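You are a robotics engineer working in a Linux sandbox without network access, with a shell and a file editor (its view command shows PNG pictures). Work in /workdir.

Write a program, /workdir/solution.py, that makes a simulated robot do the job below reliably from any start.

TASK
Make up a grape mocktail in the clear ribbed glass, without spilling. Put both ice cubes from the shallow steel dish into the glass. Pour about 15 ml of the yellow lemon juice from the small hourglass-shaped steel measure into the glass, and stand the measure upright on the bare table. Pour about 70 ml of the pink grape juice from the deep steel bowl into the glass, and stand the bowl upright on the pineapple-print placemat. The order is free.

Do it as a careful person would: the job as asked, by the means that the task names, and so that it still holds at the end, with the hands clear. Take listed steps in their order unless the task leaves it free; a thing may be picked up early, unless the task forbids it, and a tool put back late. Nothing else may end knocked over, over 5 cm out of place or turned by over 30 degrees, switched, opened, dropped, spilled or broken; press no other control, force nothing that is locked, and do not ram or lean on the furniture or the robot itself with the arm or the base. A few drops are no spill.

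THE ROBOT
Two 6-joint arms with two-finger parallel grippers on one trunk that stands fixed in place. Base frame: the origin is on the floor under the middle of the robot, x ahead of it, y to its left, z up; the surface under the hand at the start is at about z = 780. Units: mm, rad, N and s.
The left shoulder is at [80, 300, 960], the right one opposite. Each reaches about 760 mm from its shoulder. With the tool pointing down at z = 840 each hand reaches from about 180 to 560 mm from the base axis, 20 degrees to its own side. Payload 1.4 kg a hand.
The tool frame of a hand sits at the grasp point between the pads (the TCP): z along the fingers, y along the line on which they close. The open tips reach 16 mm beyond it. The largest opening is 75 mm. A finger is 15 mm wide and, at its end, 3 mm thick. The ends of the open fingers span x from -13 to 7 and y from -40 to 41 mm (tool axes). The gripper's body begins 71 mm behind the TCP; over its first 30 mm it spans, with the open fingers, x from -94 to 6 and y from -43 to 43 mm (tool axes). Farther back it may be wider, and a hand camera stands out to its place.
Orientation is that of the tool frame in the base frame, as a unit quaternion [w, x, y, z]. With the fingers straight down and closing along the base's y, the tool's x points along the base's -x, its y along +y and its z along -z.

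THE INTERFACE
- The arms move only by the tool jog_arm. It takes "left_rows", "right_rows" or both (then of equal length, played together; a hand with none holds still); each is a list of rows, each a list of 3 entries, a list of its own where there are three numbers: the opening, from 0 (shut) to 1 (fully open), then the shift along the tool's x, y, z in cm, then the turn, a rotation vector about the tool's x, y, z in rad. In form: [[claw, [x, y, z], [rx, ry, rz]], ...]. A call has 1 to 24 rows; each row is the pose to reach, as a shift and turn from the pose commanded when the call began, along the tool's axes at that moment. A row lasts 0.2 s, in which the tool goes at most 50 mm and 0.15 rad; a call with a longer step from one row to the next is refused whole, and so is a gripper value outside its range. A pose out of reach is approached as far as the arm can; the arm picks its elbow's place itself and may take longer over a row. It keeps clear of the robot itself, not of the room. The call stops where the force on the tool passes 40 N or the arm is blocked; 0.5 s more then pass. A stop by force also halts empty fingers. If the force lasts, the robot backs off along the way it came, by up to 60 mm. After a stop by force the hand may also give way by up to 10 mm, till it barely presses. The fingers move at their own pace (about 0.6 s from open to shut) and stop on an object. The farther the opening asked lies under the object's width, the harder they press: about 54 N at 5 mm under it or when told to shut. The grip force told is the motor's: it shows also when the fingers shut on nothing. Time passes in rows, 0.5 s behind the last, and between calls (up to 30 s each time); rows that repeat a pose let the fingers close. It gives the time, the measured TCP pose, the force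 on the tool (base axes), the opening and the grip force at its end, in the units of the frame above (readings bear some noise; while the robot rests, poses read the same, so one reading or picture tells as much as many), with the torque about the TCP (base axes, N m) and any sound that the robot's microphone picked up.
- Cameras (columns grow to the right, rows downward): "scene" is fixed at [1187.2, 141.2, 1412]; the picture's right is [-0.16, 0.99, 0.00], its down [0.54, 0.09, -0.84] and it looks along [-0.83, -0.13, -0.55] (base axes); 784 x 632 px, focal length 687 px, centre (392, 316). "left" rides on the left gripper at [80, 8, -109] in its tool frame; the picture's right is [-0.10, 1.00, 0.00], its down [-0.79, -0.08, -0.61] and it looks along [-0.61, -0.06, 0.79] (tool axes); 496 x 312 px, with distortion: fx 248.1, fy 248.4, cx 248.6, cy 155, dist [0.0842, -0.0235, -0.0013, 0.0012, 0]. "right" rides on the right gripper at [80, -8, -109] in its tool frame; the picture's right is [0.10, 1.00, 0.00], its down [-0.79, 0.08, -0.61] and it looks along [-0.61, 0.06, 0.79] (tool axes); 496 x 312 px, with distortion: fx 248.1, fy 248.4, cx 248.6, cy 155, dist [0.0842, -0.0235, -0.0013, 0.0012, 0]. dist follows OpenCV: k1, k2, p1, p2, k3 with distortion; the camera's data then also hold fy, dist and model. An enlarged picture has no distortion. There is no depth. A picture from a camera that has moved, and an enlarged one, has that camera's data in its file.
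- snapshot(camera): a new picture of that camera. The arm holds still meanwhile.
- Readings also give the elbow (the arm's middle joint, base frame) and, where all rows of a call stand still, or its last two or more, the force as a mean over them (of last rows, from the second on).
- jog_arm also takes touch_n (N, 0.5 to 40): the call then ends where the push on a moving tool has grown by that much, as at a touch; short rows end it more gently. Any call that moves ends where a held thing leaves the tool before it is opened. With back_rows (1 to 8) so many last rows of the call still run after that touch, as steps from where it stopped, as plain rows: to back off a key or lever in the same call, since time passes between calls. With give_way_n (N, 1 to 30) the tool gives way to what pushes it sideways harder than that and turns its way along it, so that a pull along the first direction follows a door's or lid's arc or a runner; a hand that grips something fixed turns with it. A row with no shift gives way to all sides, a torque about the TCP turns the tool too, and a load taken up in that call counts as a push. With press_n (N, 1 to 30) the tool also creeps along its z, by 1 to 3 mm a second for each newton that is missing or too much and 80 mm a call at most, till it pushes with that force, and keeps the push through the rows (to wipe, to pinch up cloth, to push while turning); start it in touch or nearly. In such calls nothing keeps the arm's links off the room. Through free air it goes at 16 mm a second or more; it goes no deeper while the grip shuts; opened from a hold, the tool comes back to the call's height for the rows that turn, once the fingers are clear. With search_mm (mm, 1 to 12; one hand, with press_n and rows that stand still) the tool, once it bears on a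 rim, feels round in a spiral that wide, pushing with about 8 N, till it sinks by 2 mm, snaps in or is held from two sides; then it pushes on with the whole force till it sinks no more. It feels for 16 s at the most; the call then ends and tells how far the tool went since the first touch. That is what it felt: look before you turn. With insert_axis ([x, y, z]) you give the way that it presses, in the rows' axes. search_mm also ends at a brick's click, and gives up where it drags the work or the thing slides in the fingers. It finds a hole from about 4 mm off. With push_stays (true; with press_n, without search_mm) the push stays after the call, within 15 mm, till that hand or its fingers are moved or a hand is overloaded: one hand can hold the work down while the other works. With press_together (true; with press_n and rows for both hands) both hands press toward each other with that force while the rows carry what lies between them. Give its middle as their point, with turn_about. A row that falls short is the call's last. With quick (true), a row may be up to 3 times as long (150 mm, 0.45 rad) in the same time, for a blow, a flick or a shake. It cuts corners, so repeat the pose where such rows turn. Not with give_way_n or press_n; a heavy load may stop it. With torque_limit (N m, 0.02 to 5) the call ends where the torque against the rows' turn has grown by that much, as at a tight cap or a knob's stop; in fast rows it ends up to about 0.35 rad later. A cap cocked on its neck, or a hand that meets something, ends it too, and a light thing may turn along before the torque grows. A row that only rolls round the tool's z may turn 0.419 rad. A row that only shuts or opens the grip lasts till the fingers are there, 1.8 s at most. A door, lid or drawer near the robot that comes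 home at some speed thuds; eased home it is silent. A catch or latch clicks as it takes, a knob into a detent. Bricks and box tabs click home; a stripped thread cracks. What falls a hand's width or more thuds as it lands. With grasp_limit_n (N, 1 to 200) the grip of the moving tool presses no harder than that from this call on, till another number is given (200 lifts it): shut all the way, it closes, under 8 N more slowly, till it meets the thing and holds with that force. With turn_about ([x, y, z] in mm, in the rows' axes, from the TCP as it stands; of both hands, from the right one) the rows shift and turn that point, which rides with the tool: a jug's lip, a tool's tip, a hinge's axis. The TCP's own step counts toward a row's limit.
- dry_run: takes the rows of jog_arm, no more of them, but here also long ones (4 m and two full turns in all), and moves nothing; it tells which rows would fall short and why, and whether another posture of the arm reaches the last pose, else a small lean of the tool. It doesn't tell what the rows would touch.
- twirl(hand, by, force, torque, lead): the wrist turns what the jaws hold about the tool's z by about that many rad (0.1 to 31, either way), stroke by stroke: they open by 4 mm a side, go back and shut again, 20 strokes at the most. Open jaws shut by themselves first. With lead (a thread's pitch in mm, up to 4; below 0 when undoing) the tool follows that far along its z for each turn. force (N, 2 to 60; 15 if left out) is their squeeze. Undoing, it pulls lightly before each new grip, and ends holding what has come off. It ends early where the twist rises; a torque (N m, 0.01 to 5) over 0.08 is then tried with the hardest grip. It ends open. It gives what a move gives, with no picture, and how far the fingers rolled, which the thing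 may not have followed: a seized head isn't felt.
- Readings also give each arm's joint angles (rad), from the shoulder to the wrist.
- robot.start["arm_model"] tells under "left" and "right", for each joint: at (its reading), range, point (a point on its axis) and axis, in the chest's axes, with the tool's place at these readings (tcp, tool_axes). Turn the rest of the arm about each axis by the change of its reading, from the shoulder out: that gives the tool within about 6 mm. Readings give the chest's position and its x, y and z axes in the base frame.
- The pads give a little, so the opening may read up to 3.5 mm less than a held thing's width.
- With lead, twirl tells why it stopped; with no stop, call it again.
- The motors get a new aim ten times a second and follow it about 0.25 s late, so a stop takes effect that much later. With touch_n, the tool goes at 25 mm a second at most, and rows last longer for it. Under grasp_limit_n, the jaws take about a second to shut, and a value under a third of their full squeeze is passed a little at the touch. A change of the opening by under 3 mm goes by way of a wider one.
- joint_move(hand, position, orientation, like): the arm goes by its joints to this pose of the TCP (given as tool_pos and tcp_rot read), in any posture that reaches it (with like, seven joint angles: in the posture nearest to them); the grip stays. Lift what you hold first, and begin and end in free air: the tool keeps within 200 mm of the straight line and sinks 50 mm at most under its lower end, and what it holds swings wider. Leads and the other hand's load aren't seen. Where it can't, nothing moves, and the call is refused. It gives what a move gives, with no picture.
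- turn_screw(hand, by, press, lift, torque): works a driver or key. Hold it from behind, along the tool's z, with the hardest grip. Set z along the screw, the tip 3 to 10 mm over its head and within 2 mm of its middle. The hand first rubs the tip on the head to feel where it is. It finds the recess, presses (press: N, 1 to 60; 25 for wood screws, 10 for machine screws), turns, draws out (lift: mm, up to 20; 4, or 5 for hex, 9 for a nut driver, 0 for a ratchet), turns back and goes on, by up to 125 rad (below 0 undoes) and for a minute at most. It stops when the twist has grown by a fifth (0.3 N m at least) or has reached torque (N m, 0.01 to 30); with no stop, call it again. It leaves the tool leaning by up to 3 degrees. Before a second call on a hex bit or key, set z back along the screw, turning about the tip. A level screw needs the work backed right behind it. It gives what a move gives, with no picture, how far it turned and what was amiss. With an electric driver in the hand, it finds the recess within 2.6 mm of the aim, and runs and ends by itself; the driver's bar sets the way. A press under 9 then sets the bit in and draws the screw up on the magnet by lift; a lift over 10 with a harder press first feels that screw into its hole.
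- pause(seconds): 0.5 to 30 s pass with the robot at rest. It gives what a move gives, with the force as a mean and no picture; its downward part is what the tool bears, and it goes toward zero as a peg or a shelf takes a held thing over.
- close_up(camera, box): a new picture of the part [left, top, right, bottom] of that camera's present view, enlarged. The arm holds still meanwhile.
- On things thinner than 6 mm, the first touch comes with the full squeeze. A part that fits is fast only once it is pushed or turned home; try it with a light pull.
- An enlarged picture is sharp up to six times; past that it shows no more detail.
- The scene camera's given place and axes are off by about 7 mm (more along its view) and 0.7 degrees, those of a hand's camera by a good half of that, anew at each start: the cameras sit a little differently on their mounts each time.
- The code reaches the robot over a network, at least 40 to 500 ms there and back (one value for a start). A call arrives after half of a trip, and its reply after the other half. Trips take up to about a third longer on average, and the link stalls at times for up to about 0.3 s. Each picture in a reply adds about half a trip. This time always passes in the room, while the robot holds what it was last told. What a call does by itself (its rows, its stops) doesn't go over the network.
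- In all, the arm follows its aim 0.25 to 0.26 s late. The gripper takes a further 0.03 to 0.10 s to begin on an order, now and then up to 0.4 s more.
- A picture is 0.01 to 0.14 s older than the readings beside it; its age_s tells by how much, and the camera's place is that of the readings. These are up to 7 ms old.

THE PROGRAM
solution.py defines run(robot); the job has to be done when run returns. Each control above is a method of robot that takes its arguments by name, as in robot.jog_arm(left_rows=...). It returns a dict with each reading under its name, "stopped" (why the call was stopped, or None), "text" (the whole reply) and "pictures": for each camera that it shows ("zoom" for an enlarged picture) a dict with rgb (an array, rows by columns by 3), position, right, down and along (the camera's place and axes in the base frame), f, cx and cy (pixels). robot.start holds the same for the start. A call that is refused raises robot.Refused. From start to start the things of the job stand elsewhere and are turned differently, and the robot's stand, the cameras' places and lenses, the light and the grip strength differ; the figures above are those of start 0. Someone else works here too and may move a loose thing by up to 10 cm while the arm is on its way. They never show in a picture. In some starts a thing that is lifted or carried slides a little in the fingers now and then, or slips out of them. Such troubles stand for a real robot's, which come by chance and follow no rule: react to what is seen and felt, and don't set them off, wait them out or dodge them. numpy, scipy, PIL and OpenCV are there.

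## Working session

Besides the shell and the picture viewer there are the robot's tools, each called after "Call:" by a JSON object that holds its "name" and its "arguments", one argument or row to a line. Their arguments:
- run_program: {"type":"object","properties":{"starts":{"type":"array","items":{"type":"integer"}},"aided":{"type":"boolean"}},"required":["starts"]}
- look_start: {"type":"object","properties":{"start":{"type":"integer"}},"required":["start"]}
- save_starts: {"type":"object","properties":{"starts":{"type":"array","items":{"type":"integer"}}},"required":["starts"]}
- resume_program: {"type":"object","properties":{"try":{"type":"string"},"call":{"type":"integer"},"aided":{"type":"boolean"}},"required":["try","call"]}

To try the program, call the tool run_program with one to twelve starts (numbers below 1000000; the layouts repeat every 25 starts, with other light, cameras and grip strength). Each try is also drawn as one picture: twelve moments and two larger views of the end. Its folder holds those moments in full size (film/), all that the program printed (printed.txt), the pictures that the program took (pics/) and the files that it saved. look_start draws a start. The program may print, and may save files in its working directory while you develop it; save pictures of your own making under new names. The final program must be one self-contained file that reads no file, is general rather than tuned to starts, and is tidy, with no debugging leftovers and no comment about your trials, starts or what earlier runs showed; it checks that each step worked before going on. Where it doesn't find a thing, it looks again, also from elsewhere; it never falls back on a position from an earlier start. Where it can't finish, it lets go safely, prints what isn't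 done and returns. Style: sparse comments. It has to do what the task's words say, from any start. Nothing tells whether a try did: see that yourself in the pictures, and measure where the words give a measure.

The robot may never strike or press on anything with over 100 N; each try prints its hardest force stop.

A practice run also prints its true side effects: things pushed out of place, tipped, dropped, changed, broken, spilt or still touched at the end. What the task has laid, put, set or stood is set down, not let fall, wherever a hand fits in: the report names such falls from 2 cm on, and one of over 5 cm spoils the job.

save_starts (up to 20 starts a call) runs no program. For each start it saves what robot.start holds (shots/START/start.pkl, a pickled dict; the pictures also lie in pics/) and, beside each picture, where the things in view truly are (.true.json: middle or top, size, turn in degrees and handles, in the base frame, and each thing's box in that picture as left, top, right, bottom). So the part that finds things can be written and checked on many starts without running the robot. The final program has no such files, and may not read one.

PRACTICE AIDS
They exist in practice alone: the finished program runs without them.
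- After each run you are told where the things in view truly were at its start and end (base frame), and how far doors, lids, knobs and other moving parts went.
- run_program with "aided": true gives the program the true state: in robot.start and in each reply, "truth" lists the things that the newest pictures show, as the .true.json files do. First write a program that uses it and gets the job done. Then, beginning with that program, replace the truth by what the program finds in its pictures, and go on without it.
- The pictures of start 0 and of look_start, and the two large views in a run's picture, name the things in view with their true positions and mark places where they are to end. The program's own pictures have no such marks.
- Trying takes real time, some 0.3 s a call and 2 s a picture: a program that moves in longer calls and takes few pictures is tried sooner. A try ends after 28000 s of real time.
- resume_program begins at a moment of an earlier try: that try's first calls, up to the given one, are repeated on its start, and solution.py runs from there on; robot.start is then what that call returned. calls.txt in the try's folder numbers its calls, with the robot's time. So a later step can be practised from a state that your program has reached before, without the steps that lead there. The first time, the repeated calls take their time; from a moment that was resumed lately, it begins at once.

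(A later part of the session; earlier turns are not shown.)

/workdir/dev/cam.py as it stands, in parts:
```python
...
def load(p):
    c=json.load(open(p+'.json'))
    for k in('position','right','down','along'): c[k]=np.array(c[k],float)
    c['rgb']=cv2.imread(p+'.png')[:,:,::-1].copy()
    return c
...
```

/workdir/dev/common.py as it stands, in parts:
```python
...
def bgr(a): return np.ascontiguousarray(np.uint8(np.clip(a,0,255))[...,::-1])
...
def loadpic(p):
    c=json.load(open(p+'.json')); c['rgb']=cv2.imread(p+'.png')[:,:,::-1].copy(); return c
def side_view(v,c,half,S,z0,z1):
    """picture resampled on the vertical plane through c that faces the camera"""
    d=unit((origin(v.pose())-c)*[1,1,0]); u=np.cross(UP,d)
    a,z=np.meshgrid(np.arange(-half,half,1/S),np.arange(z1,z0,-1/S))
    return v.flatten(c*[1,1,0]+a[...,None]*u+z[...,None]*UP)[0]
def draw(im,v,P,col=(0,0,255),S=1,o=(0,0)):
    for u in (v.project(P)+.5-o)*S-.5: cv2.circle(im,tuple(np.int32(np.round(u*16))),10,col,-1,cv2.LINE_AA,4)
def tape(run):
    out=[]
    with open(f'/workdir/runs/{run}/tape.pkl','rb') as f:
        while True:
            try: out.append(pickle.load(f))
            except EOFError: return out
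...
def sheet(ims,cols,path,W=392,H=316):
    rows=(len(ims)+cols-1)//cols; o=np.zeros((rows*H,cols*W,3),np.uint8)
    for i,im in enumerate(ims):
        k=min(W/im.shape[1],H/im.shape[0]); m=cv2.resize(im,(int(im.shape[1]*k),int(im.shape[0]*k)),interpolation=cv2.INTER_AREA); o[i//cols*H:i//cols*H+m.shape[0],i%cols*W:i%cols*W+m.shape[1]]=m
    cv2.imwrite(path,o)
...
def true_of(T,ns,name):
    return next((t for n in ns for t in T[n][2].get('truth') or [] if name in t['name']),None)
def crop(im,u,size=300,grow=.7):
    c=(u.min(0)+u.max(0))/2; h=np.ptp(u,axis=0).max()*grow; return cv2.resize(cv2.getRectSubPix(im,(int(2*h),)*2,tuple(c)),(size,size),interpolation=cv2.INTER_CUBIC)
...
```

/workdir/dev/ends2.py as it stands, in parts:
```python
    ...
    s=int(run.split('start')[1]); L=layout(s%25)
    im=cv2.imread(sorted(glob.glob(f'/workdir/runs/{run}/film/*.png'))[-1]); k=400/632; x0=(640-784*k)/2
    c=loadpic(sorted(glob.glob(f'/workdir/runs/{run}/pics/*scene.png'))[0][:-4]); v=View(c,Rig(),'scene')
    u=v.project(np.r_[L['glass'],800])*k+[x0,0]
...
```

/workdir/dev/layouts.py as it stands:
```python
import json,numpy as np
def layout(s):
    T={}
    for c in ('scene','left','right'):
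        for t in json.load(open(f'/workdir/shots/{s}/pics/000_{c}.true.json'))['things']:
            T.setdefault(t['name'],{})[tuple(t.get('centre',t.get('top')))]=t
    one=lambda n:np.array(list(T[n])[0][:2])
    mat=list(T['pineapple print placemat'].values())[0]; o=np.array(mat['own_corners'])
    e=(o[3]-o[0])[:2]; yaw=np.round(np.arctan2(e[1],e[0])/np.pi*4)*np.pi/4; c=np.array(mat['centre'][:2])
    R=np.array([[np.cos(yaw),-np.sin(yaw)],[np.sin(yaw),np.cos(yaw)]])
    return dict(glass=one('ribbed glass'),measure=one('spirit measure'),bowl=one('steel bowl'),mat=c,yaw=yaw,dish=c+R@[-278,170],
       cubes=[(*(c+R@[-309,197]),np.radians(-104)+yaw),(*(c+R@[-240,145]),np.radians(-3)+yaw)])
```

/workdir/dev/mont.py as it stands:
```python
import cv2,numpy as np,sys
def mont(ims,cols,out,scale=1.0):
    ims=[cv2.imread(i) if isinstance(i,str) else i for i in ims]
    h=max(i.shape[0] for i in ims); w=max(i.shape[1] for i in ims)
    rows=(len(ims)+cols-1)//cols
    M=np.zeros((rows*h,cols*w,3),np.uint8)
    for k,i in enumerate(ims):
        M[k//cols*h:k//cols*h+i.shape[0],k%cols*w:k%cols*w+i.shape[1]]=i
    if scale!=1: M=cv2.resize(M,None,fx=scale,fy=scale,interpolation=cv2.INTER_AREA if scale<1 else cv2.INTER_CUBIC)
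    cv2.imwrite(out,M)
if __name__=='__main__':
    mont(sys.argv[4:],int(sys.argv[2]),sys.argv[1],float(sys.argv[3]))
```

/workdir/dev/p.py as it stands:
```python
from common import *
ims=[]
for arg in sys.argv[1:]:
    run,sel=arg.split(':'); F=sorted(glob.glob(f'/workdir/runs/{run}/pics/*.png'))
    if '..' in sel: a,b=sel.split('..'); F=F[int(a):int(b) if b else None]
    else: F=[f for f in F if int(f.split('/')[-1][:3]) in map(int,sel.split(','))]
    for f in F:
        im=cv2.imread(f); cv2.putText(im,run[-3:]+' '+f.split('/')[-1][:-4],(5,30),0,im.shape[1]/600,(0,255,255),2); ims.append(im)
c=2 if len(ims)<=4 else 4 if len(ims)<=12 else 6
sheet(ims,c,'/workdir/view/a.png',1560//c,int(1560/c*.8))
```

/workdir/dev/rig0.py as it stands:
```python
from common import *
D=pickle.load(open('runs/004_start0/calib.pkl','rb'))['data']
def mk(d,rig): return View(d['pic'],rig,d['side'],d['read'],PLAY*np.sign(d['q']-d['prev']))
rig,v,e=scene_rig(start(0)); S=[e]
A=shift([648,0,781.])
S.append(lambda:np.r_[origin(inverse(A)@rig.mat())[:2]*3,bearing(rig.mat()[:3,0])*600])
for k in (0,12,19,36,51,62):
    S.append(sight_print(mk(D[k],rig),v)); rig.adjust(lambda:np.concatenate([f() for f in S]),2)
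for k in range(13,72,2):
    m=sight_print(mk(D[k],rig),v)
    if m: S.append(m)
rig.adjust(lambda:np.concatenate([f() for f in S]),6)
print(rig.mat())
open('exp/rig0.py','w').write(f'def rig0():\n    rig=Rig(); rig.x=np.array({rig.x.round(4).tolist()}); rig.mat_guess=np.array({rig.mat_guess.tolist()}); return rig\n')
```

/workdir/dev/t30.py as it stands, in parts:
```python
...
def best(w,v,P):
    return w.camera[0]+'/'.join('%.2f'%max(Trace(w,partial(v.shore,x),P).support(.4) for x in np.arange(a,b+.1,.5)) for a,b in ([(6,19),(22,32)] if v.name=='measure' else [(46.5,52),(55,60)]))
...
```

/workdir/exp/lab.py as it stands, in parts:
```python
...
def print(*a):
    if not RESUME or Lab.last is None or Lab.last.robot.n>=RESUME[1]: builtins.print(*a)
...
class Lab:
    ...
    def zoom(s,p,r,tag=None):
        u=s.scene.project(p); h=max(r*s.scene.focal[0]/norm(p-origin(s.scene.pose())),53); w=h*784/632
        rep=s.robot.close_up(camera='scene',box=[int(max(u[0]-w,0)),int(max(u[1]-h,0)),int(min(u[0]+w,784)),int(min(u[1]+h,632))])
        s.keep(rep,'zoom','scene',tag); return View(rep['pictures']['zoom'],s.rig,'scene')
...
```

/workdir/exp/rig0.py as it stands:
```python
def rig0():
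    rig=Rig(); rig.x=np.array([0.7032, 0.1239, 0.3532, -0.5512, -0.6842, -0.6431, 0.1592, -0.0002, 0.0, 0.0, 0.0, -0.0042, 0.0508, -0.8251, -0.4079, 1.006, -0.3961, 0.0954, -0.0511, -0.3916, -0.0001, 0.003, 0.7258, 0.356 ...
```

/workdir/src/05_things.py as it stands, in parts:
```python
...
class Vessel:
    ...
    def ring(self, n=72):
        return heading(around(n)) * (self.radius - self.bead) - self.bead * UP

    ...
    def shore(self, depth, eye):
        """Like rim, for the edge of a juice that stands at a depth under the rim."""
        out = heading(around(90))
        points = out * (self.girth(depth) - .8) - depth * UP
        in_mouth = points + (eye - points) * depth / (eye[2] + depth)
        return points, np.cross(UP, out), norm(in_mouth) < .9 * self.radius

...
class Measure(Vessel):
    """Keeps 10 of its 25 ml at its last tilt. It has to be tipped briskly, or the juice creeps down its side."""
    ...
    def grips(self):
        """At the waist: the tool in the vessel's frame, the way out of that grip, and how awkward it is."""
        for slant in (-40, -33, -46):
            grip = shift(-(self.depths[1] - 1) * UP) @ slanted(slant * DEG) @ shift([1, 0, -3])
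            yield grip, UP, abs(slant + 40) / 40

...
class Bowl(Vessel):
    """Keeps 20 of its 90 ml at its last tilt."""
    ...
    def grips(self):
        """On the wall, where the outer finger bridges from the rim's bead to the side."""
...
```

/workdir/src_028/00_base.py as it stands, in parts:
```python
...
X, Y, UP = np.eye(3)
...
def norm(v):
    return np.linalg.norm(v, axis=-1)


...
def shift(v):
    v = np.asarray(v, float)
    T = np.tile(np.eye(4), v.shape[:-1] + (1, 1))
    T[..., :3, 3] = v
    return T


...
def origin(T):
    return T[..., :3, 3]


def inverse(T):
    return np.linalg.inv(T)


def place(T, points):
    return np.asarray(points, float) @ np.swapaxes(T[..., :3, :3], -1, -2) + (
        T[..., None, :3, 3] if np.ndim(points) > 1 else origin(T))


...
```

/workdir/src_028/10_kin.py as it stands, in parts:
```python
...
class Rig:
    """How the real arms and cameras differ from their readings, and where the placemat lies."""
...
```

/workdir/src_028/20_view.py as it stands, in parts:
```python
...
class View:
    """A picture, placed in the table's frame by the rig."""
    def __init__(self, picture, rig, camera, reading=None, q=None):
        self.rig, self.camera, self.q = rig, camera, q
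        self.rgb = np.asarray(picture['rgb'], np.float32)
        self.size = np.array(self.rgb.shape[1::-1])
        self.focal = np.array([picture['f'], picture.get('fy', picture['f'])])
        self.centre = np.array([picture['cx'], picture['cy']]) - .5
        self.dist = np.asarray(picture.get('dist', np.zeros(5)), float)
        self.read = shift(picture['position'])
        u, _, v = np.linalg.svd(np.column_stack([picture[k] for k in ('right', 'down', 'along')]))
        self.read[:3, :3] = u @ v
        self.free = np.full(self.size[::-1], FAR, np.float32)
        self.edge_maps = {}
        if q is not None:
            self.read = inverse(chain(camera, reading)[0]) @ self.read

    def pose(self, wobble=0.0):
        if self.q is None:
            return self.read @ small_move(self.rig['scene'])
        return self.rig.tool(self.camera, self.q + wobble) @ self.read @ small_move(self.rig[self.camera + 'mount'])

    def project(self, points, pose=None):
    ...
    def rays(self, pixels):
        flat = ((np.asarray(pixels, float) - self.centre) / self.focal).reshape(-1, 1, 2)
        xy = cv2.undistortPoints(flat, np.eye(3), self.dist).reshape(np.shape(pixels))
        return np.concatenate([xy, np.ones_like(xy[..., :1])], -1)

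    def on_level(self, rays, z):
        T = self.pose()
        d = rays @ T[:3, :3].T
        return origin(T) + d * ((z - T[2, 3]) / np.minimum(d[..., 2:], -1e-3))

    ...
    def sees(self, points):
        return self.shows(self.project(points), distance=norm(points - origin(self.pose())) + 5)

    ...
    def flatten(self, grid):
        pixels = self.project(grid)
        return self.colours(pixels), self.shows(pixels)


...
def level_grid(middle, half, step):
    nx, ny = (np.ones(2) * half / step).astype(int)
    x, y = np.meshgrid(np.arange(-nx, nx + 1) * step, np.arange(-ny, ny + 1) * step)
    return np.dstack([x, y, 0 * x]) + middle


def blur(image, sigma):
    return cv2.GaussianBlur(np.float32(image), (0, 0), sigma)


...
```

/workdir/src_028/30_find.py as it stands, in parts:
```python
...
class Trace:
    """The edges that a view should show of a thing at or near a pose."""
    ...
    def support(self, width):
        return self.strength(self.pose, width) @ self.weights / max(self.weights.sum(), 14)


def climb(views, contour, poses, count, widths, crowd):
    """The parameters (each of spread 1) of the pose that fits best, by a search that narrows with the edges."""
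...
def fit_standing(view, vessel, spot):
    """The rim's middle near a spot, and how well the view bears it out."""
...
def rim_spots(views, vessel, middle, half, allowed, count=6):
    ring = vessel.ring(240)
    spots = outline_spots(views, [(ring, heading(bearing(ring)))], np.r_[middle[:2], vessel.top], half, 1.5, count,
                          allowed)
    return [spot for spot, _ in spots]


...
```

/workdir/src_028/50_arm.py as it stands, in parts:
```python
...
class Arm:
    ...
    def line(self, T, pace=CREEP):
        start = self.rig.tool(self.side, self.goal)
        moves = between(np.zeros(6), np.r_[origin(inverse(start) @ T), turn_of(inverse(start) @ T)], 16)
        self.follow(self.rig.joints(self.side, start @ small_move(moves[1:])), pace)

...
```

View /workdir/view/a.png

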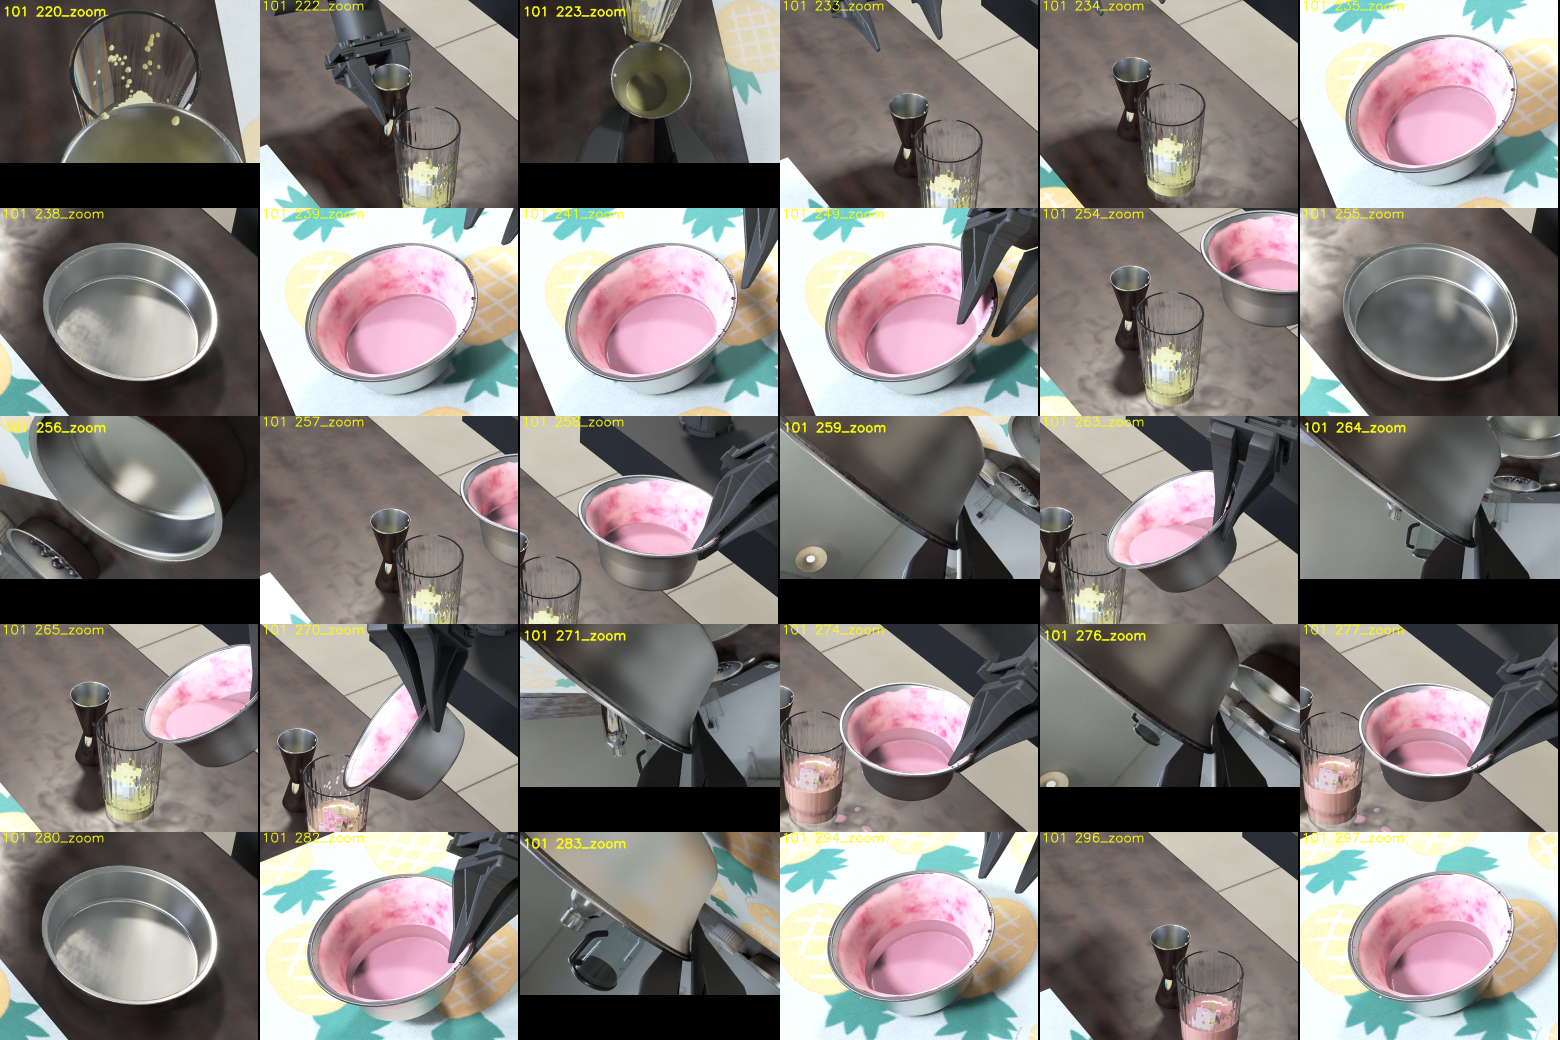

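```bash
cd /workdir && export OMP_NUM_THREADS=1; cat > dev/amounts2.py <<'E'
"""amounts from the pictures alone (no tape)"""
from common import *
PB=np.array([(0,68),(5,64),(10,59.5),(20,54.3),(30,50.8),(40,48.3),(50,46.3),(58,44),(61,39)],float).T; PM=np.array([(0,21),(52,8)],float).T
def vol(P,a,b): d=np.linspace(a,b,200); return np.pi*(np.interp(d,*P)**2).mean()*(b-a)/1e3
def prof(w,v,P,d): return np.array([Trace(w,partial(v.shore,x),P).support(.2) for x in d])
def top(d,s,a,b): m=(d>=a)&(d<=b); return d[m][s[m].argmax()],s[m].max()
def mount(s):
    M=shift([80,8*s,-109]); u,_,v=np.linalg.svd(np.array([[-.1*s,1,0],[-.79,-.08*s,-.61],[-.61,-.06*s,.79]]).T); M[:3,:3]=u@v; return M
ims=[]
for run in sys.argv[1:]:
    F=sorted(glob.glob(f'/workdir/runs/{run}/pics/*zoom.png')); sc=loadpic(sorted(glob.glob(f'/workdir/runs/{run}/pics/*scene.png'))[0][:-4])['position']; rig=Rig(); line=run
    P=[(f,json.load(open(f[:-4]+'.json'))) for f in F]; m=Measure(); d=np.arange(5,45,.25); L=[]
    for f,c in P:
        if c['position']==sc or c['along'][2]>-.95 or c['position'][2]>1130: continue
        w=View(loadpic(f[:-4]),rig,'scene'); best=(0,None)
        for s in (1,-1):
            R=w.pose()@inverse(mount(s))@inverse(next(m.grips())[0])
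            if w.sees(place(R,m.ring())).mean()<1 or np.ptp(w.project(place(R,m.ring()))[:,0])>220: continue
            poses=lambda x:R@shift(x*[5,5,5])
            Q=poses(climb([w],m.rim,poses,3,np.geomspace(2.5,.15,14),500)); best=max(best,(Trace(w,m.rim,Q).support(.3),Q),key=lambda b:b[0])
        if best[0]>.6:
            Q=best[1]; o=[]
            for x in np.arange(6,40,3.):
                poses=lambda y:Q@shift(y@[2*X,2*Y])
                S=poses(climb([w],partial(m.shore,x),poses,2,np.geomspace(.8,.2,4),100)); dd=d[abs(d-x)<=2]; o.append((*top(dd,prof(w,m,S,dd),0,99),S))
            x,c,S=max(o,key=lambda a:a[1]); L.append((f.split('/')[-1][:3],x,round(c,2)))
            im=bgr(w.rgb); draw(im,w,place(Q,m.ring(24))); draw(im,w,place(S,m.shore(x,UP*99)[0][::5]),(255,0,0)); last=crop(im,w.project(place(Q,m.ring())),260,.6)
    if L: line+=f' measure {[(a,float(b)) for a,b,c in L if c>.4]} = {vol(PM,8.3,L[-1][1]):.1f} ml'; cv2.putText(last,run,(5,15),0,.5,(0,255,255),1); ims.append(last)
    b=Bowl(); d=np.arange(40,61,.25); o=[]
    for f,c in P[-8:]:
        if c['position']!=sc: continue
        w=View(loadpic(f[:-4]),rig,'scene'); mid=w.on_level(w.rays(w.size/2),b.top)
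        spot=rim_spots([w],b,mid,140,lambda g:norm(g-mid)<60,1)
        if not spot: continue
        at,c=fit_standing(w,b,spot[0])
        if c>.55 and np.median((lambda i:i[...,0]/i[...,1])(w.flatten(level_grid(at,30,3))[0]))>1.08:
            s=prof(w,b,shift(at),d); ring=top(d,s,41,46)[0]; x,c=top(d,s,ring+7,ring+18); o.append(x-ring+44)
    line+=f' | bowl {np.median(o):.1f} = {vol(PB,46.8,np.median(o)):.1f} ml' if o else ' | bowl ?'
    print(line,flush=True)
sheet(ims,6,'/workdir/view/a.png',260,260)
E
time python dev/amounts2.py 028_start45 028_start48 028_start49 028_start62 028_start57 028_start58 $(ls runs | grep ^029)
```

```text
028_start45 measure [('170', 8.5), ('180', 8.5), ('184', 12.25), ('197', 26.75), ('199', 26.0), ('206', 26.0)] = 15.6 ml | bowl 58.2 = 74.6 ml
028_start48 measure [('174', 8.75), ('186', 8.5), ('191', 9.0), ('203', 27.5), ('205', 27.5), ('211', 27.5)] = 16.6 ml | bowl 58.5 = 76.1 ml
028_start49 measure [('204', 9.0), ('217', 8.75), ('222', 6.25), ('237', 26.0), ('239', 26.0), ('249', 25.75)] = 15.5 ml | bowl 58.0 = 73.1 ml
028_start62 measure [('177', 8.0), ('192', 6.25)] = -2.4 ml | bowl 60.2 = 85.6 ml
028_start57 measure [('184', 8.25), ('196', 9.0), ('201', 5.75), ('214', 27.0), ('216', 27.0), ('226', 27.0)] = 16.3 ml | bowl 58.2 = 74.6 ml
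028_start58 measure [('185', 6.25), ('194', 8.25), ('198', 6.25), ('210', 27.75), ('212', 27.75), ('219', 28.0)] = 16.9 ml | bowl 58.8 = 77.5 ml
029_start100 measure [('211', 8.75), ('223', 8.25), ('228', 8.75), ('240', 24.25), ('250', 24.75)] = 14.8 ml | bowl 58.5 = 76.1 ml
029_start101 measure [('183', 8.75), ('193', 8.75), ('197', 10.0), ('213', 27.25), ('215', 27.25), ('223', 27.0)] = 16.3 ml | bowl 58.8 = 77.5 ml
029_start102 measure [('172', 8.25), ('181', 8.75), ('186', 6.0), ('200', 26.25), ('202', 26.0), ('209', 27.25)] = 16.4 ml | bowl 59.8 = 83.0 ml
029_start103 measure [('190', 8.5), ('200', 8.75), ('205', 6.0), ('221', 26.75), ('223', 26.5), ('232', 26.5)] = 16.0 ml | bowl 58.2 = 74.6 ml
029_start104 measure [('195', 8.75), ('208', 8.5), ('212', 12.0), ('227', 26.25), ('229', 26.25), ('236', 26.5)] = 16.0 ml | bowl 58.5 = 76.1 ml
029_start105 measure [('164', 8.75), ('174', 8.5), ('178', 9.0), ('193', 27.5), ('196', 27.25), ('201', 27.25)] = 16.4 ml | bowl 59.5 = 81.7 ml
029_start106 measure [('172', 8.75), ('182', 8.5), ('187', 9.25), ('203', 26.25), ('205', 26.25), ('211', 26.75)] = 16.1 ml | bowl 57.9 = 72.3 ml
029_start107 measure [('192', 8.5), ('204', 8.5), ('208', 11.75), ('224', 24.25), ('237', 24.0)] = 14.3 ml | bowl 58.2 = 74.6 ml
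029_start108 measure [('170', 8.5), ('179', 8.5), ('184', 6.75), ('195', 24.75), ('198', 24.5), ('204', 24.75)] = 14.8 ml | bowl 56.5 = 63.9 ml
029_start109 measure [('172', 8.75), ('187', 6.0), ('199', 26.0), ('201', 26.25), ('208', 26.25)] = 15.8 ml | bowl 58.8 = 77.5 ml
029_start110 measure [('173', 8.25), ('183', 8.5), ('195', 22.75), ('197', 22.5), ('204', 23.25)] = 13.7 ml | bowl 57.5 = 70.0 ml
029_start111 measure [('176', 8.75), ('187', 8.75), ('192', 15.0), ('205', 25.0), ('207', 24.75), ('214', 24.75)] = 14.8 ml | bowl 57.0 = 67.0 ml
real	0m45.617s
user	0m43.456s
sys	0m1.382s
```

View /workdir/view/a.png

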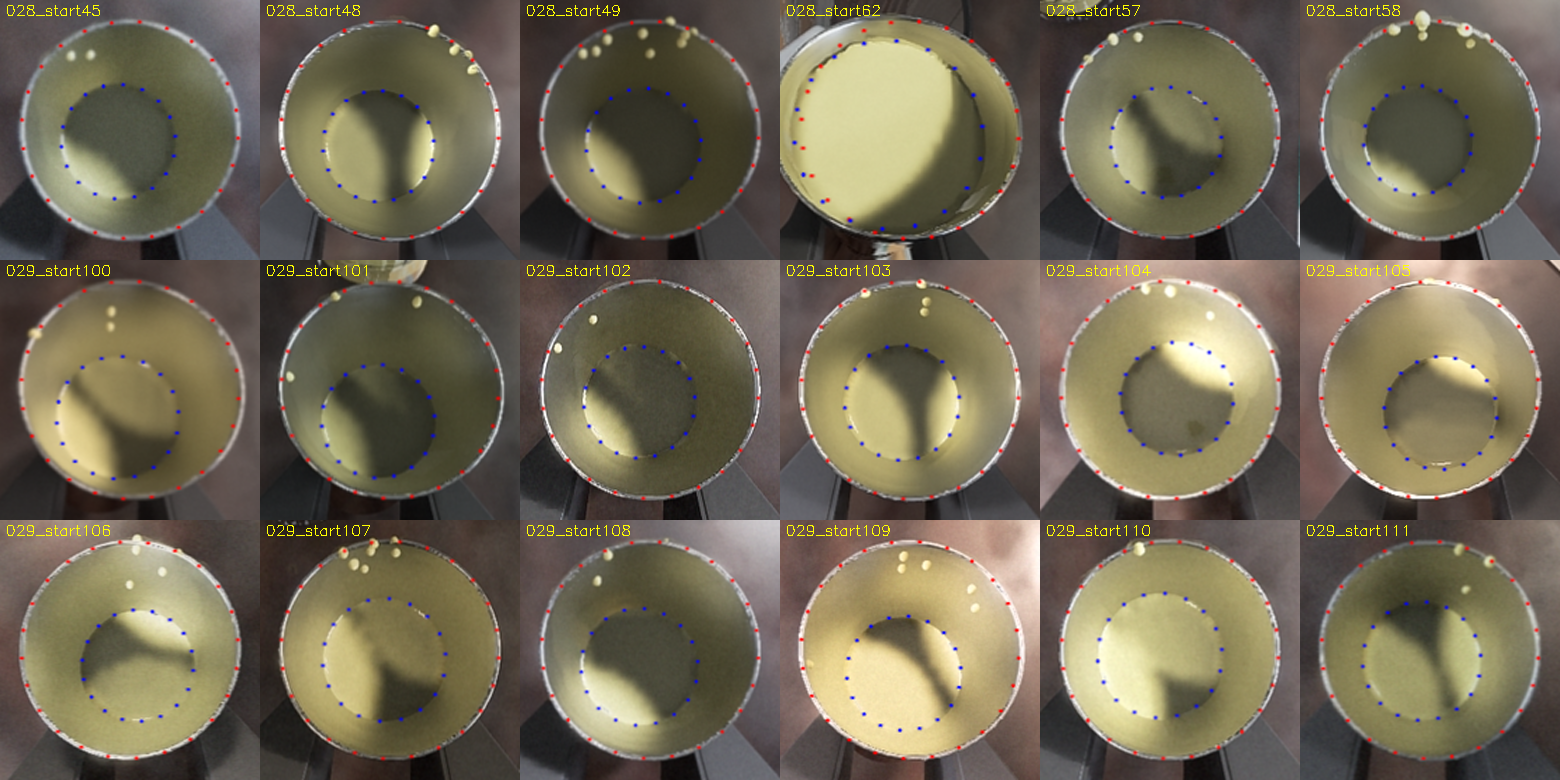

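View /workdir/runs/029_start108/film.png

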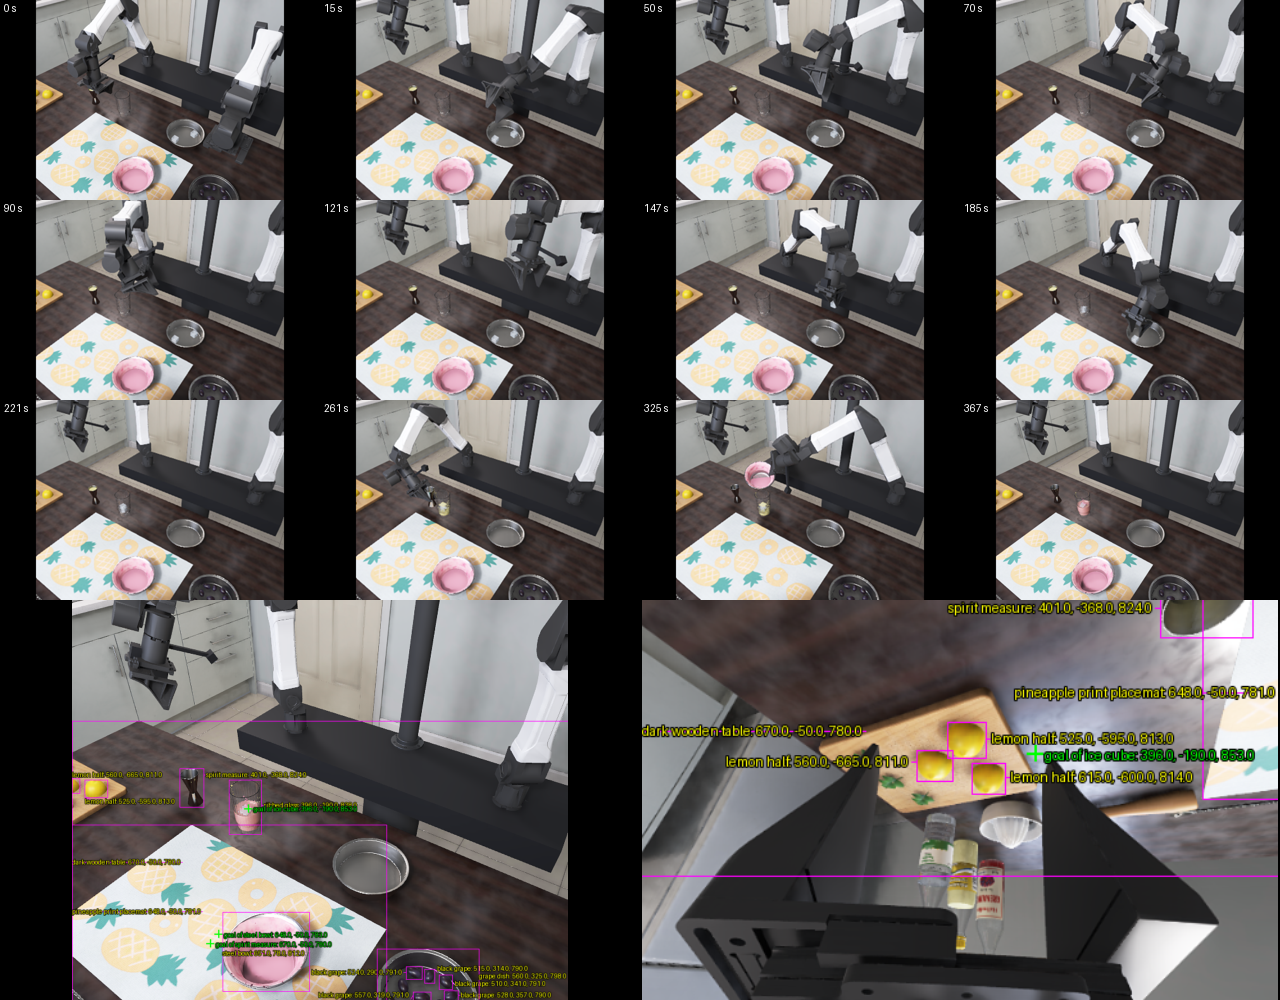

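```bash
cd /workdir && python - <<'E'
import cv2,glob
for f in sorted(glob.glob('runs/029_start108/film/*'))+['runs/029_start108/film.png']: print(f,cv2.imread(f).shape)
E
python dev/p.py 029_start108:-1.. 029_start102:-1.. 029_start111:-1.. 029_start105:-1..; cat dev/vol.py | head -40
```

```text
runs/029_start108/film/00_0s.png (400, 640, 3)
runs/029_start108/film/01_15s.png (400, 640, 3)
runs/029_start108/film/02_50s.png (400, 640, 3)
runs/029_start108/film/03_70s.png (400, 640, 3)
runs/029_start108/film/04_90s.png (400, 640, 3)
runs/029_start108/film/05_121s.png (400, 640, 3)
runs/029_start108/film/06_147s.png (400, 640, 3)
runs/029_start108/film/07_185s.png (400, 640, 3)
runs/029_start108/film/08_221s.png (400, 640, 3)
runs/029_start108/film/09_261s.png (400, 640, 3)
runs/029_start108/film/10_325s.png (400, 640, 3)
runs/029_start108/film/11_367s.png (400, 640, 3)
runs/029_start108/film.png (1000, 1280, 3)
import numpy as np
def curve(prof,tilts,heads):
    d,r=np.array(prof,float).T; s=.5
    x,y,z=np.meshgrid(np.arange(-r[0],r[0],s)+s/2,np.arange(0,r[0],s)+s/2,np.arange(0,d[-1],s)+s/2)
    m=np.hypot(x,y)<np.interp(z,d,r); x,z=x[m],z[m]
    print('cap',len(x)*2*s**3/1e3,[(k,round((z>k).sum()*2*s**3/1e3,1)) for k in (5,7,9,11,20,25,30,43,45,47) if k<d[-1]])
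    for t in tilts:
        c,sn=np.cos(np.radians(t)),np.sin(np.radians(t)); H=-z*c-x*sn; crest=(-d*c-r*sn).max()
        print(t,[round((H<crest+h).sum()*2*s**3/1e3,1) for h in heads])
curve([(0,68),(5,64),(10,59.5),(20,54.3),(30,50.8),(40,48.3),(50,46.3),(58,44),(61,39)],range(40,82,4),(0,1,2,3))
curve([(0,21),(52,8)],range(16,80,6),(0,1,2,3,4))
```

View /workdir/view/a.png

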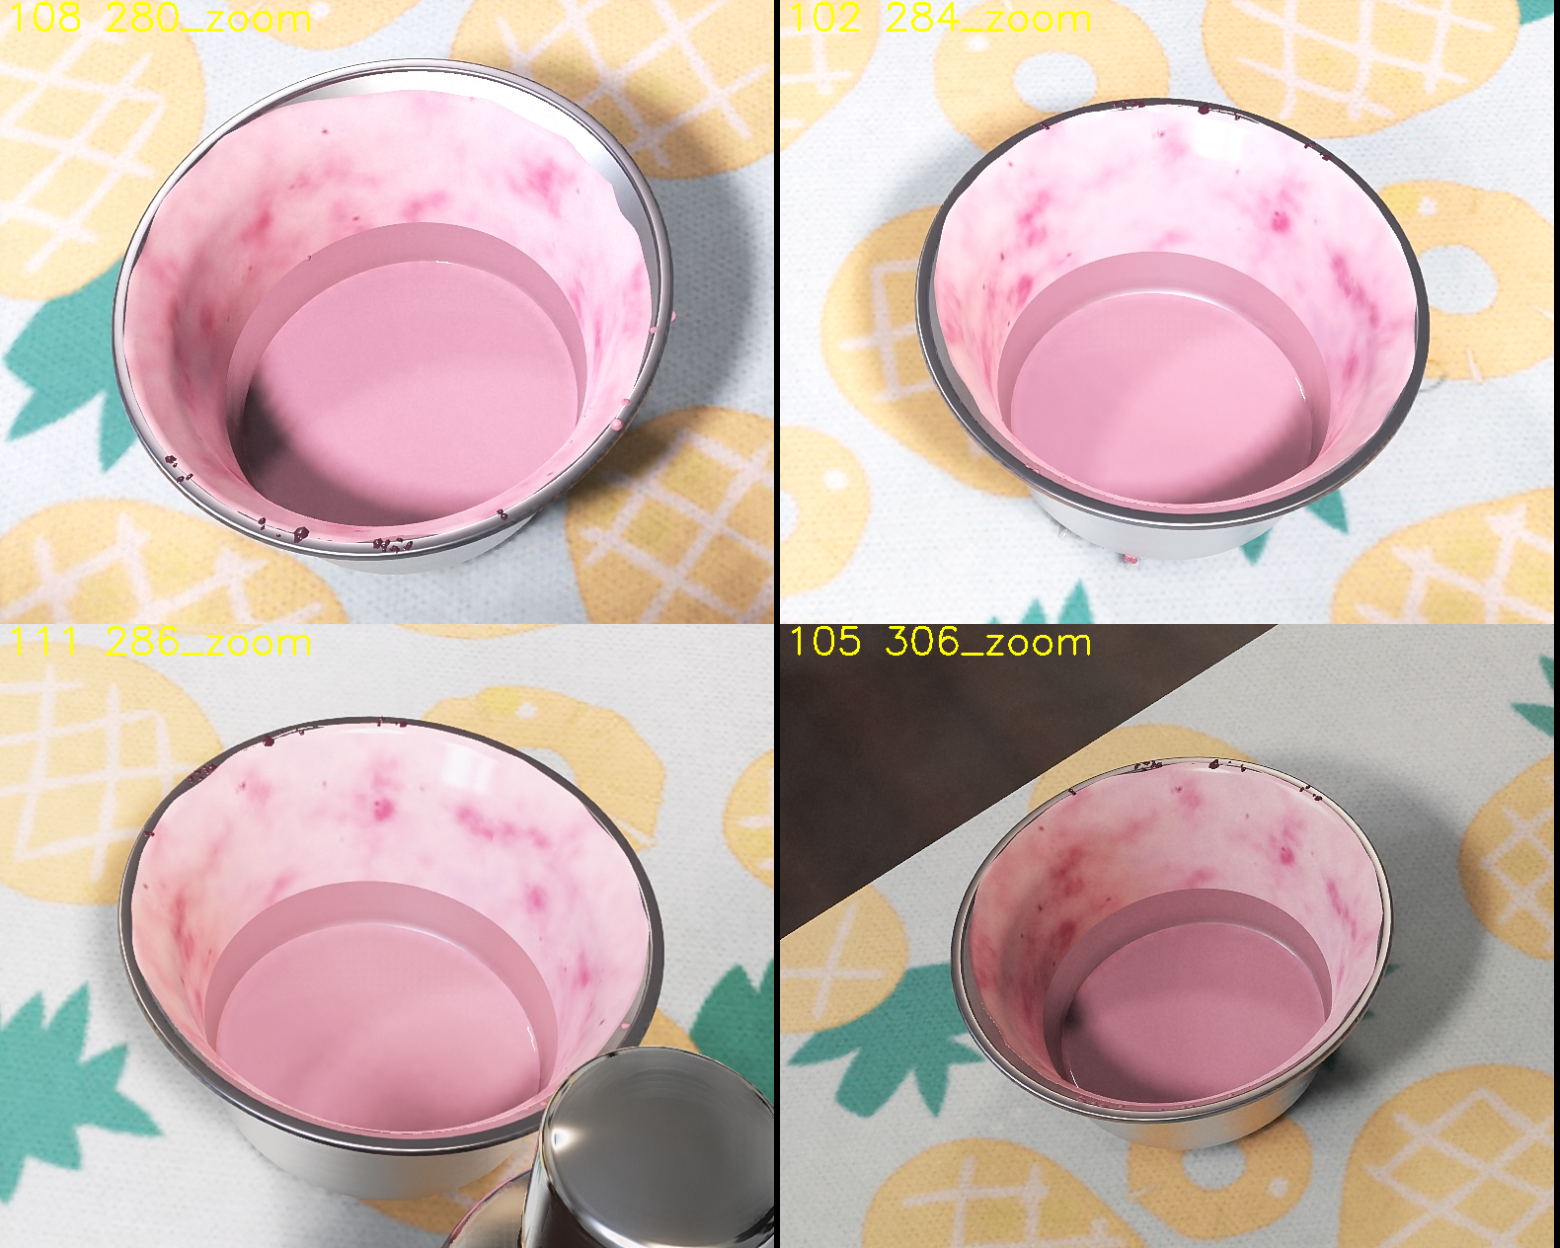

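```bash
cd /workdir && export OMP_NUM_THREADS=1; cat > dev/glass2.py <<'E'
"""level of the drink in the glass from the last film frame"""
from common import *
ims=[]
for run in sys.argv[1:]:
    s=int(run.split('start')[1]); L=layout(s%25)
    im=cv2.imread(sorted(glob.glob(f'/workdir/runs/{run}/film/*.png'))[-1]); k=400/632; x0=(640-784*k)/2
    c=loadpic(sorted(glob.glob(f'/workdir/runs/{run}/pics/*scene.png'))[0][:-4])
    c=dict(c,rgb=im[...,::-1],f=c['f']*k,cx=c['cx']*k+x0,cy=c['cy']*k); v=View(c,Rig(),'scene')
    def pink(i): return (i[...,0]-i[...,1])*(i[...,2]>.85*i[...,1])
    g=level_grid(np.r_[L['glass'],815],120,2); sc=blur(pink(v.flatten(g)[0]),6); at=g[np.unravel_index(sc.argmax(),sc.shape)]
    S=4; side=side_view(v,at,50,S,750,920); e=origin(v.pose())-at; t=e[2]/norm(e[:2])
    P=pink(side); m=P>.5*np.percentile(P,95); cx=int(np.median(np.nonzero(m[120:600])[1])); col=P[:,cx-50:cx+50].mean(1); hi=np.percentile(col,85)
    mid=(920-812)*S; bot=mid+np.argmax(col[mid:]<hi/2)
    R=side[:,cx-50:cx+50,0].mean(1); G=np.gradient(cv2.GaussianBlur(R[:,None],(0,0),3)[:,0]); z=920-np.arange(len(R))/S
    w=abs(z-(843+28*t))<14; top=z[w][G[w].argmax()]
    h=top-z[bot]-52*t
    print(run,'tan %.2f top %.1f bottom %.1f height %.1f'%(t,top,z[bot],h),flush=True)
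    o=bgr(side); cv2.line(o,(0,bot),(60,bot),(0,255,0),2); cv2.line(o,(0,int((920-top)*S)),(140,int((920-top)*S)),(0,255,0),2); cv2.putText(o,run[4:]+' %.1f'%h,(5,35),0,1.2,(0,255,255),2); ims.append(o)
sheet(ims,12,'/workdir/view/a.png',130,221)
E
python dev/glass2.py $(ls runs | grep -E '^02[489]')
```

```text
024_start29 tan 1.42 top 896.5 bottom 790.8 height 32.0
024_start30 tan 1.29 top 884.8 bottom 769.2 height 48.2
024_start31 tan 0.79 top 874.8 bottom 786.0 height 47.5
024_start32 tan 0.96 top 868.0 bottom 770.8 height 47.4
024_start33 tan 0.98 top 868.2 bottom 767.2 height 50.0
024_start34 tan 0.99 top 878.0 bottom 780.0 height 46.7
024_start35 tan 0.89 top 872.0 bottom 781.2 height 44.4
024_start36 tan 0.77 top 872.2 bottom 782.0 height 50.1
024_start37 tan 1.01 top 871.0 bottom 767.0 height 51.7
024_start38 tan 1.38 top 876.0 bottom 780.2 height 24.1
024_start39 tan 0.96 top 880.8 bottom 783.8 height 46.9
024_start40 tan 1.33 top 890.2 bottom 771.0 height 50.0
028_start45 tan 1.22 top 888.2 bottom 776.8 height 48.3
028_start48 tan 1.33 top 881.2 bottom 812.0 height 0.3
028_start49 tan 1.08 top 883.8 bottom 781.5 height 45.8
028_start54 tan 1.63 top 902.5 bottom 812.0 height 5.6
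028_start55 tan 1.35 top 888.0 bottom 767.8 height 50.0
028_start56 tan 1.10 top 885.0 bottom 804.2 height 23.4
028_start57 tan 1.28 top 866.8 bottom 771.0 height 29.0
028_start58 tan 0.93 top 877.5 bottom 781.5 height 47.6
028_start59 tan 1.22 top 875.2 bottom 782.2 height 29.5
028_start60 tan 0.77 top 872.5 bottom 782.8 height 49.5
028_start61 tan 1.42 top 895.5 bottom 787.2 height 34.5
028_start62 tan 1.11 top 878.0 bottom 769.5 height 50.8
029_start100 tan 1.52 top 891.5 bottom 762.5 height 49.7
029_start101 tan 0.97 top 877.0 bottom 783.5 height 43.0
029_start102 tan 0.84 top 863.0 bottom 767.0 height 52.4
029_start103 tan 0.97 top 880.8 bottom 782.8 height 47.6
029_start104 tan 0.86 top 867.2 bottom 773.2 height 49.5
029_start105 tan 1.20 top 889.2 bottom 775.5 height 51.4
029_start106 tan 0.91 top 877.0 bottom 781.2 height 48.3
029_start107 tan 0.76 top 869.0 bottom 783.5 height 46.2
029_start108 tan 0.83 top 876.0 bottom 784.0 height 48.7
029_start109 tan 0.86 top 875.2 bottom 783.8 height 47.0
029_start110 tan 0.84 top 864.8 bottom 771.0 height 50.3
029_start111 tan 0.71 top 862.2 bottom 772.0 height 53.6
```

View /workdir/view/a.png

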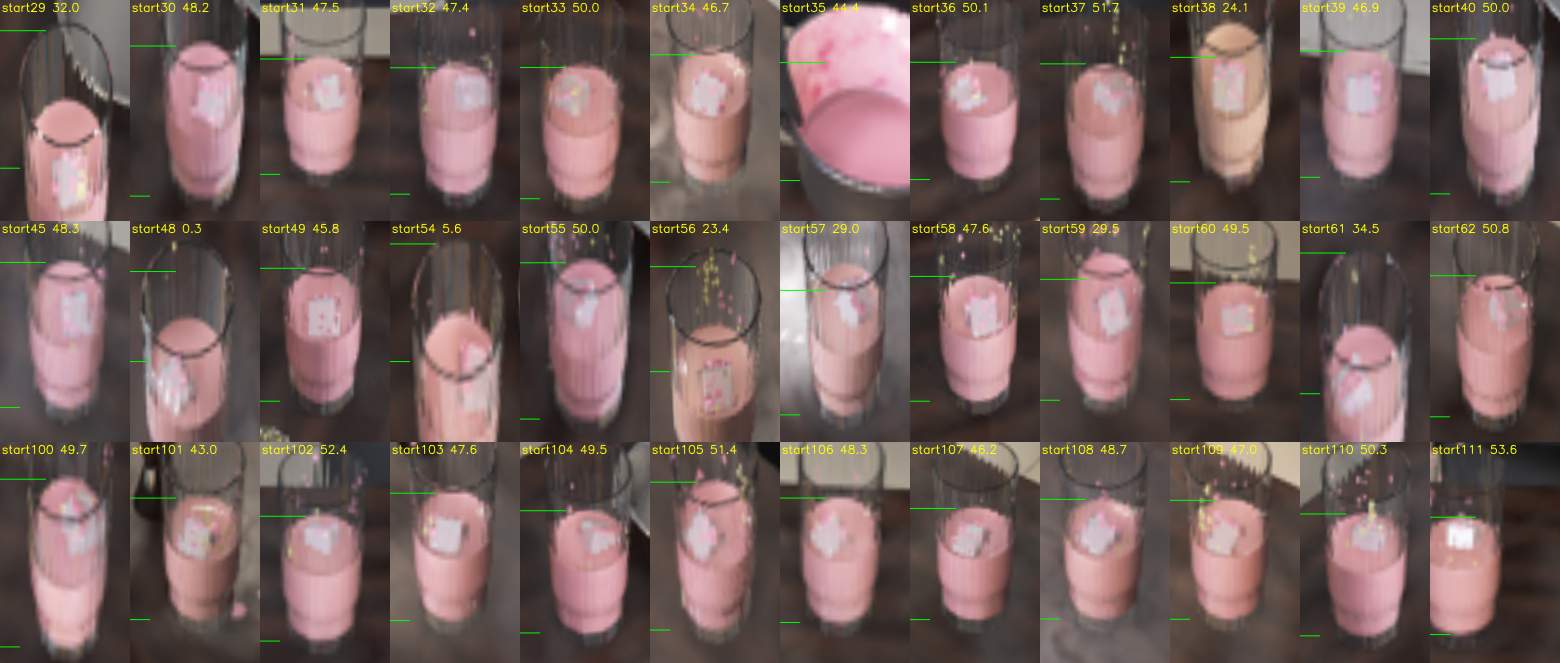

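```bash
cd /workdir && export OMP_NUM_THREADS=1; cat > dev/glass2.py <<'E'
"""level of the drink in the glass from the last film frame; RUN or RUN:x:y"""
from common import *
ims=[]
for arg in sys.argv[1:]:
    run,*xy=arg.split(':'); s=int(run.split('start')[1]); xy=[float(a) for a in xy] or layout(s%25)['glass']; tilt=''
    if glob.glob(f'/workdir/runs/{run}/tape.pkl'):
        T=tape(run); xy=true_of(T,[n for n in range(len(T))[::-1] if isinstance(T[n][2],dict)],'glass')['centre'][:2]
        tilt=max(t['tilt'] for e in T if isinstance(e[2],dict) for t in e[2].get('truth') or [] if 'bowl' in t['name'])
    im=cv2.imread(sorted(glob.glob(f'/workdir/runs/{run}/film/*.png'))[-1]); k=400/632; x0=(640-784*k)/2
    c=loadpic(sorted(glob.glob(f'/workdir/runs/{run}/pics/*scene.png'))[0][:-4])
    c=dict(c,rgb=im[...,::-1],f=c['f']*k,cx=c['cx']*k+x0,cy=c['cy']*k); v=View(c,Rig(),'scene'); at=np.r_[xy,815]
    S=4; side=side_view(v,at,60,S,730,930); eye=origin(v.pose()); D=norm((eye-at)[:2]); t=(eye[2]-815)/D; z=930-np.arange(len(side))/S
    P=(side[...,0]-side[...,1])*(side[...,2]>.75*side[...,1]); sc=cv2.boxFilter(P,-1,(50*S,int((48+45*t)*S))); mid,cx=np.unravel_index(sc[250:500].argmax(),sc[250:500].shape); mid+=250
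    R=side[:,cx-36:cx+36,0].mean(1); G=np.gradient(cv2.GaussianBlur(R[:,None],(0,0),3)[:,0]); half=(48+52*t)/2
    w=abs(z-z[mid]-half)<13; top=z[w][G[w].argmax()]; w=abs(z-z[mid]+half)<13; bot=z[w][G[w].argmin()]
    h=(eye[2]+(top-eye[2])*(D+29)/D)-(eye[2]+(bot-eye[2])*(D-23)/D)
    print(run,'tan %.2f height %.1f'%(t,h),tilt,flush=True)
    o=bgr(side); [cv2.line(o,(0,int((930-a)*S)),(cx-40,int((930-a)*S)),(0,255,0),2) for a in (top,bot)]; cv2.putText(o,run[4:]+' %.1f'%h,(5,45),0,1.6,(0,255,255),3); ims.append(o)
sheet(ims,12,'/workdir/view/a.png',130,221)
E
python dev/glass2.py $(ls runs | grep -E '^02[489]' | sed 's/029_start111/029_start111:368:-18/')
```

```text
024_start29 tan 1.50 height 51.2 56
024_start30 tan 1.27 height 51.4 57
024_start31 tan 0.78 height 49.7 56
024_start32 tan 0.97 height 51.4 57
024_start33 tan 0.99 height 49.2 56
024_start34 tan 0.99 height 46.3 57
024_start35 tan 0.96 height 52.3 9
024_start36 tan 0.75 height 53.0 56
024_start37 tan 1.00 height 52.5 56
024_start38 tan 1.32 height 52.3 57
024_start39 tan 0.96 height 48.5 56
024_start40 tan 1.32 height 53.0 57
028_start45 tan 1.19 height 54.2 56
028_start48 tan 1.40 height 36.5 57
028_start49 tan 1.05 height 51.6 56
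028_start54 tan 1.73 height 51.4 56
028_start55 tan 1.33 height 54.5 56
028_start56 tan 1.17 height 54.4 56
028_start57 tan 1.26 height 53.4 55
028_start58 tan 0.91 height 51.8 56
028_start59 tan 1.23 height 51.2 57
028_start60 tan 0.77 height 51.3 56
028_start61 tan 1.44 height 40.0 56
028_start62 tan 1.10 height 52.7 59
029_start100 tan 1.50 height 54.0 
029_start101 tan 0.94 height 48.6 
029_start102 tan 0.83 height 52.5 
029_start103 tan 0.95 height 51.0 
029_start104 tan 0.87 height 49.0 
029_start105 tan 1.21 height 51.4 
029_start106 tan 0.90 height 49.9 
029_start107 tan 0.74 height 49.3 
029_start108 tan 0.83 height 49.6 
029_start109 tan 0.83 height 50.7 
029_start110 tan 0.84 height 50.9 
029_start111 tan 0.73 height 51.5 /workdir/dev/glass2.py:14: RuntimeWarning: Mean of empty slice.
  R=side[:,cx-36:cx+36,0].mean(1); G=np.gradient(cv2.GaussianBlur(R[:,None],(0,0),3)[:,0]); half=(48+52*t)/2
numpy/_core/_methods.py:136: RuntimeWarning: invalid value encountered in divide
  ret = um.true_divide(
```

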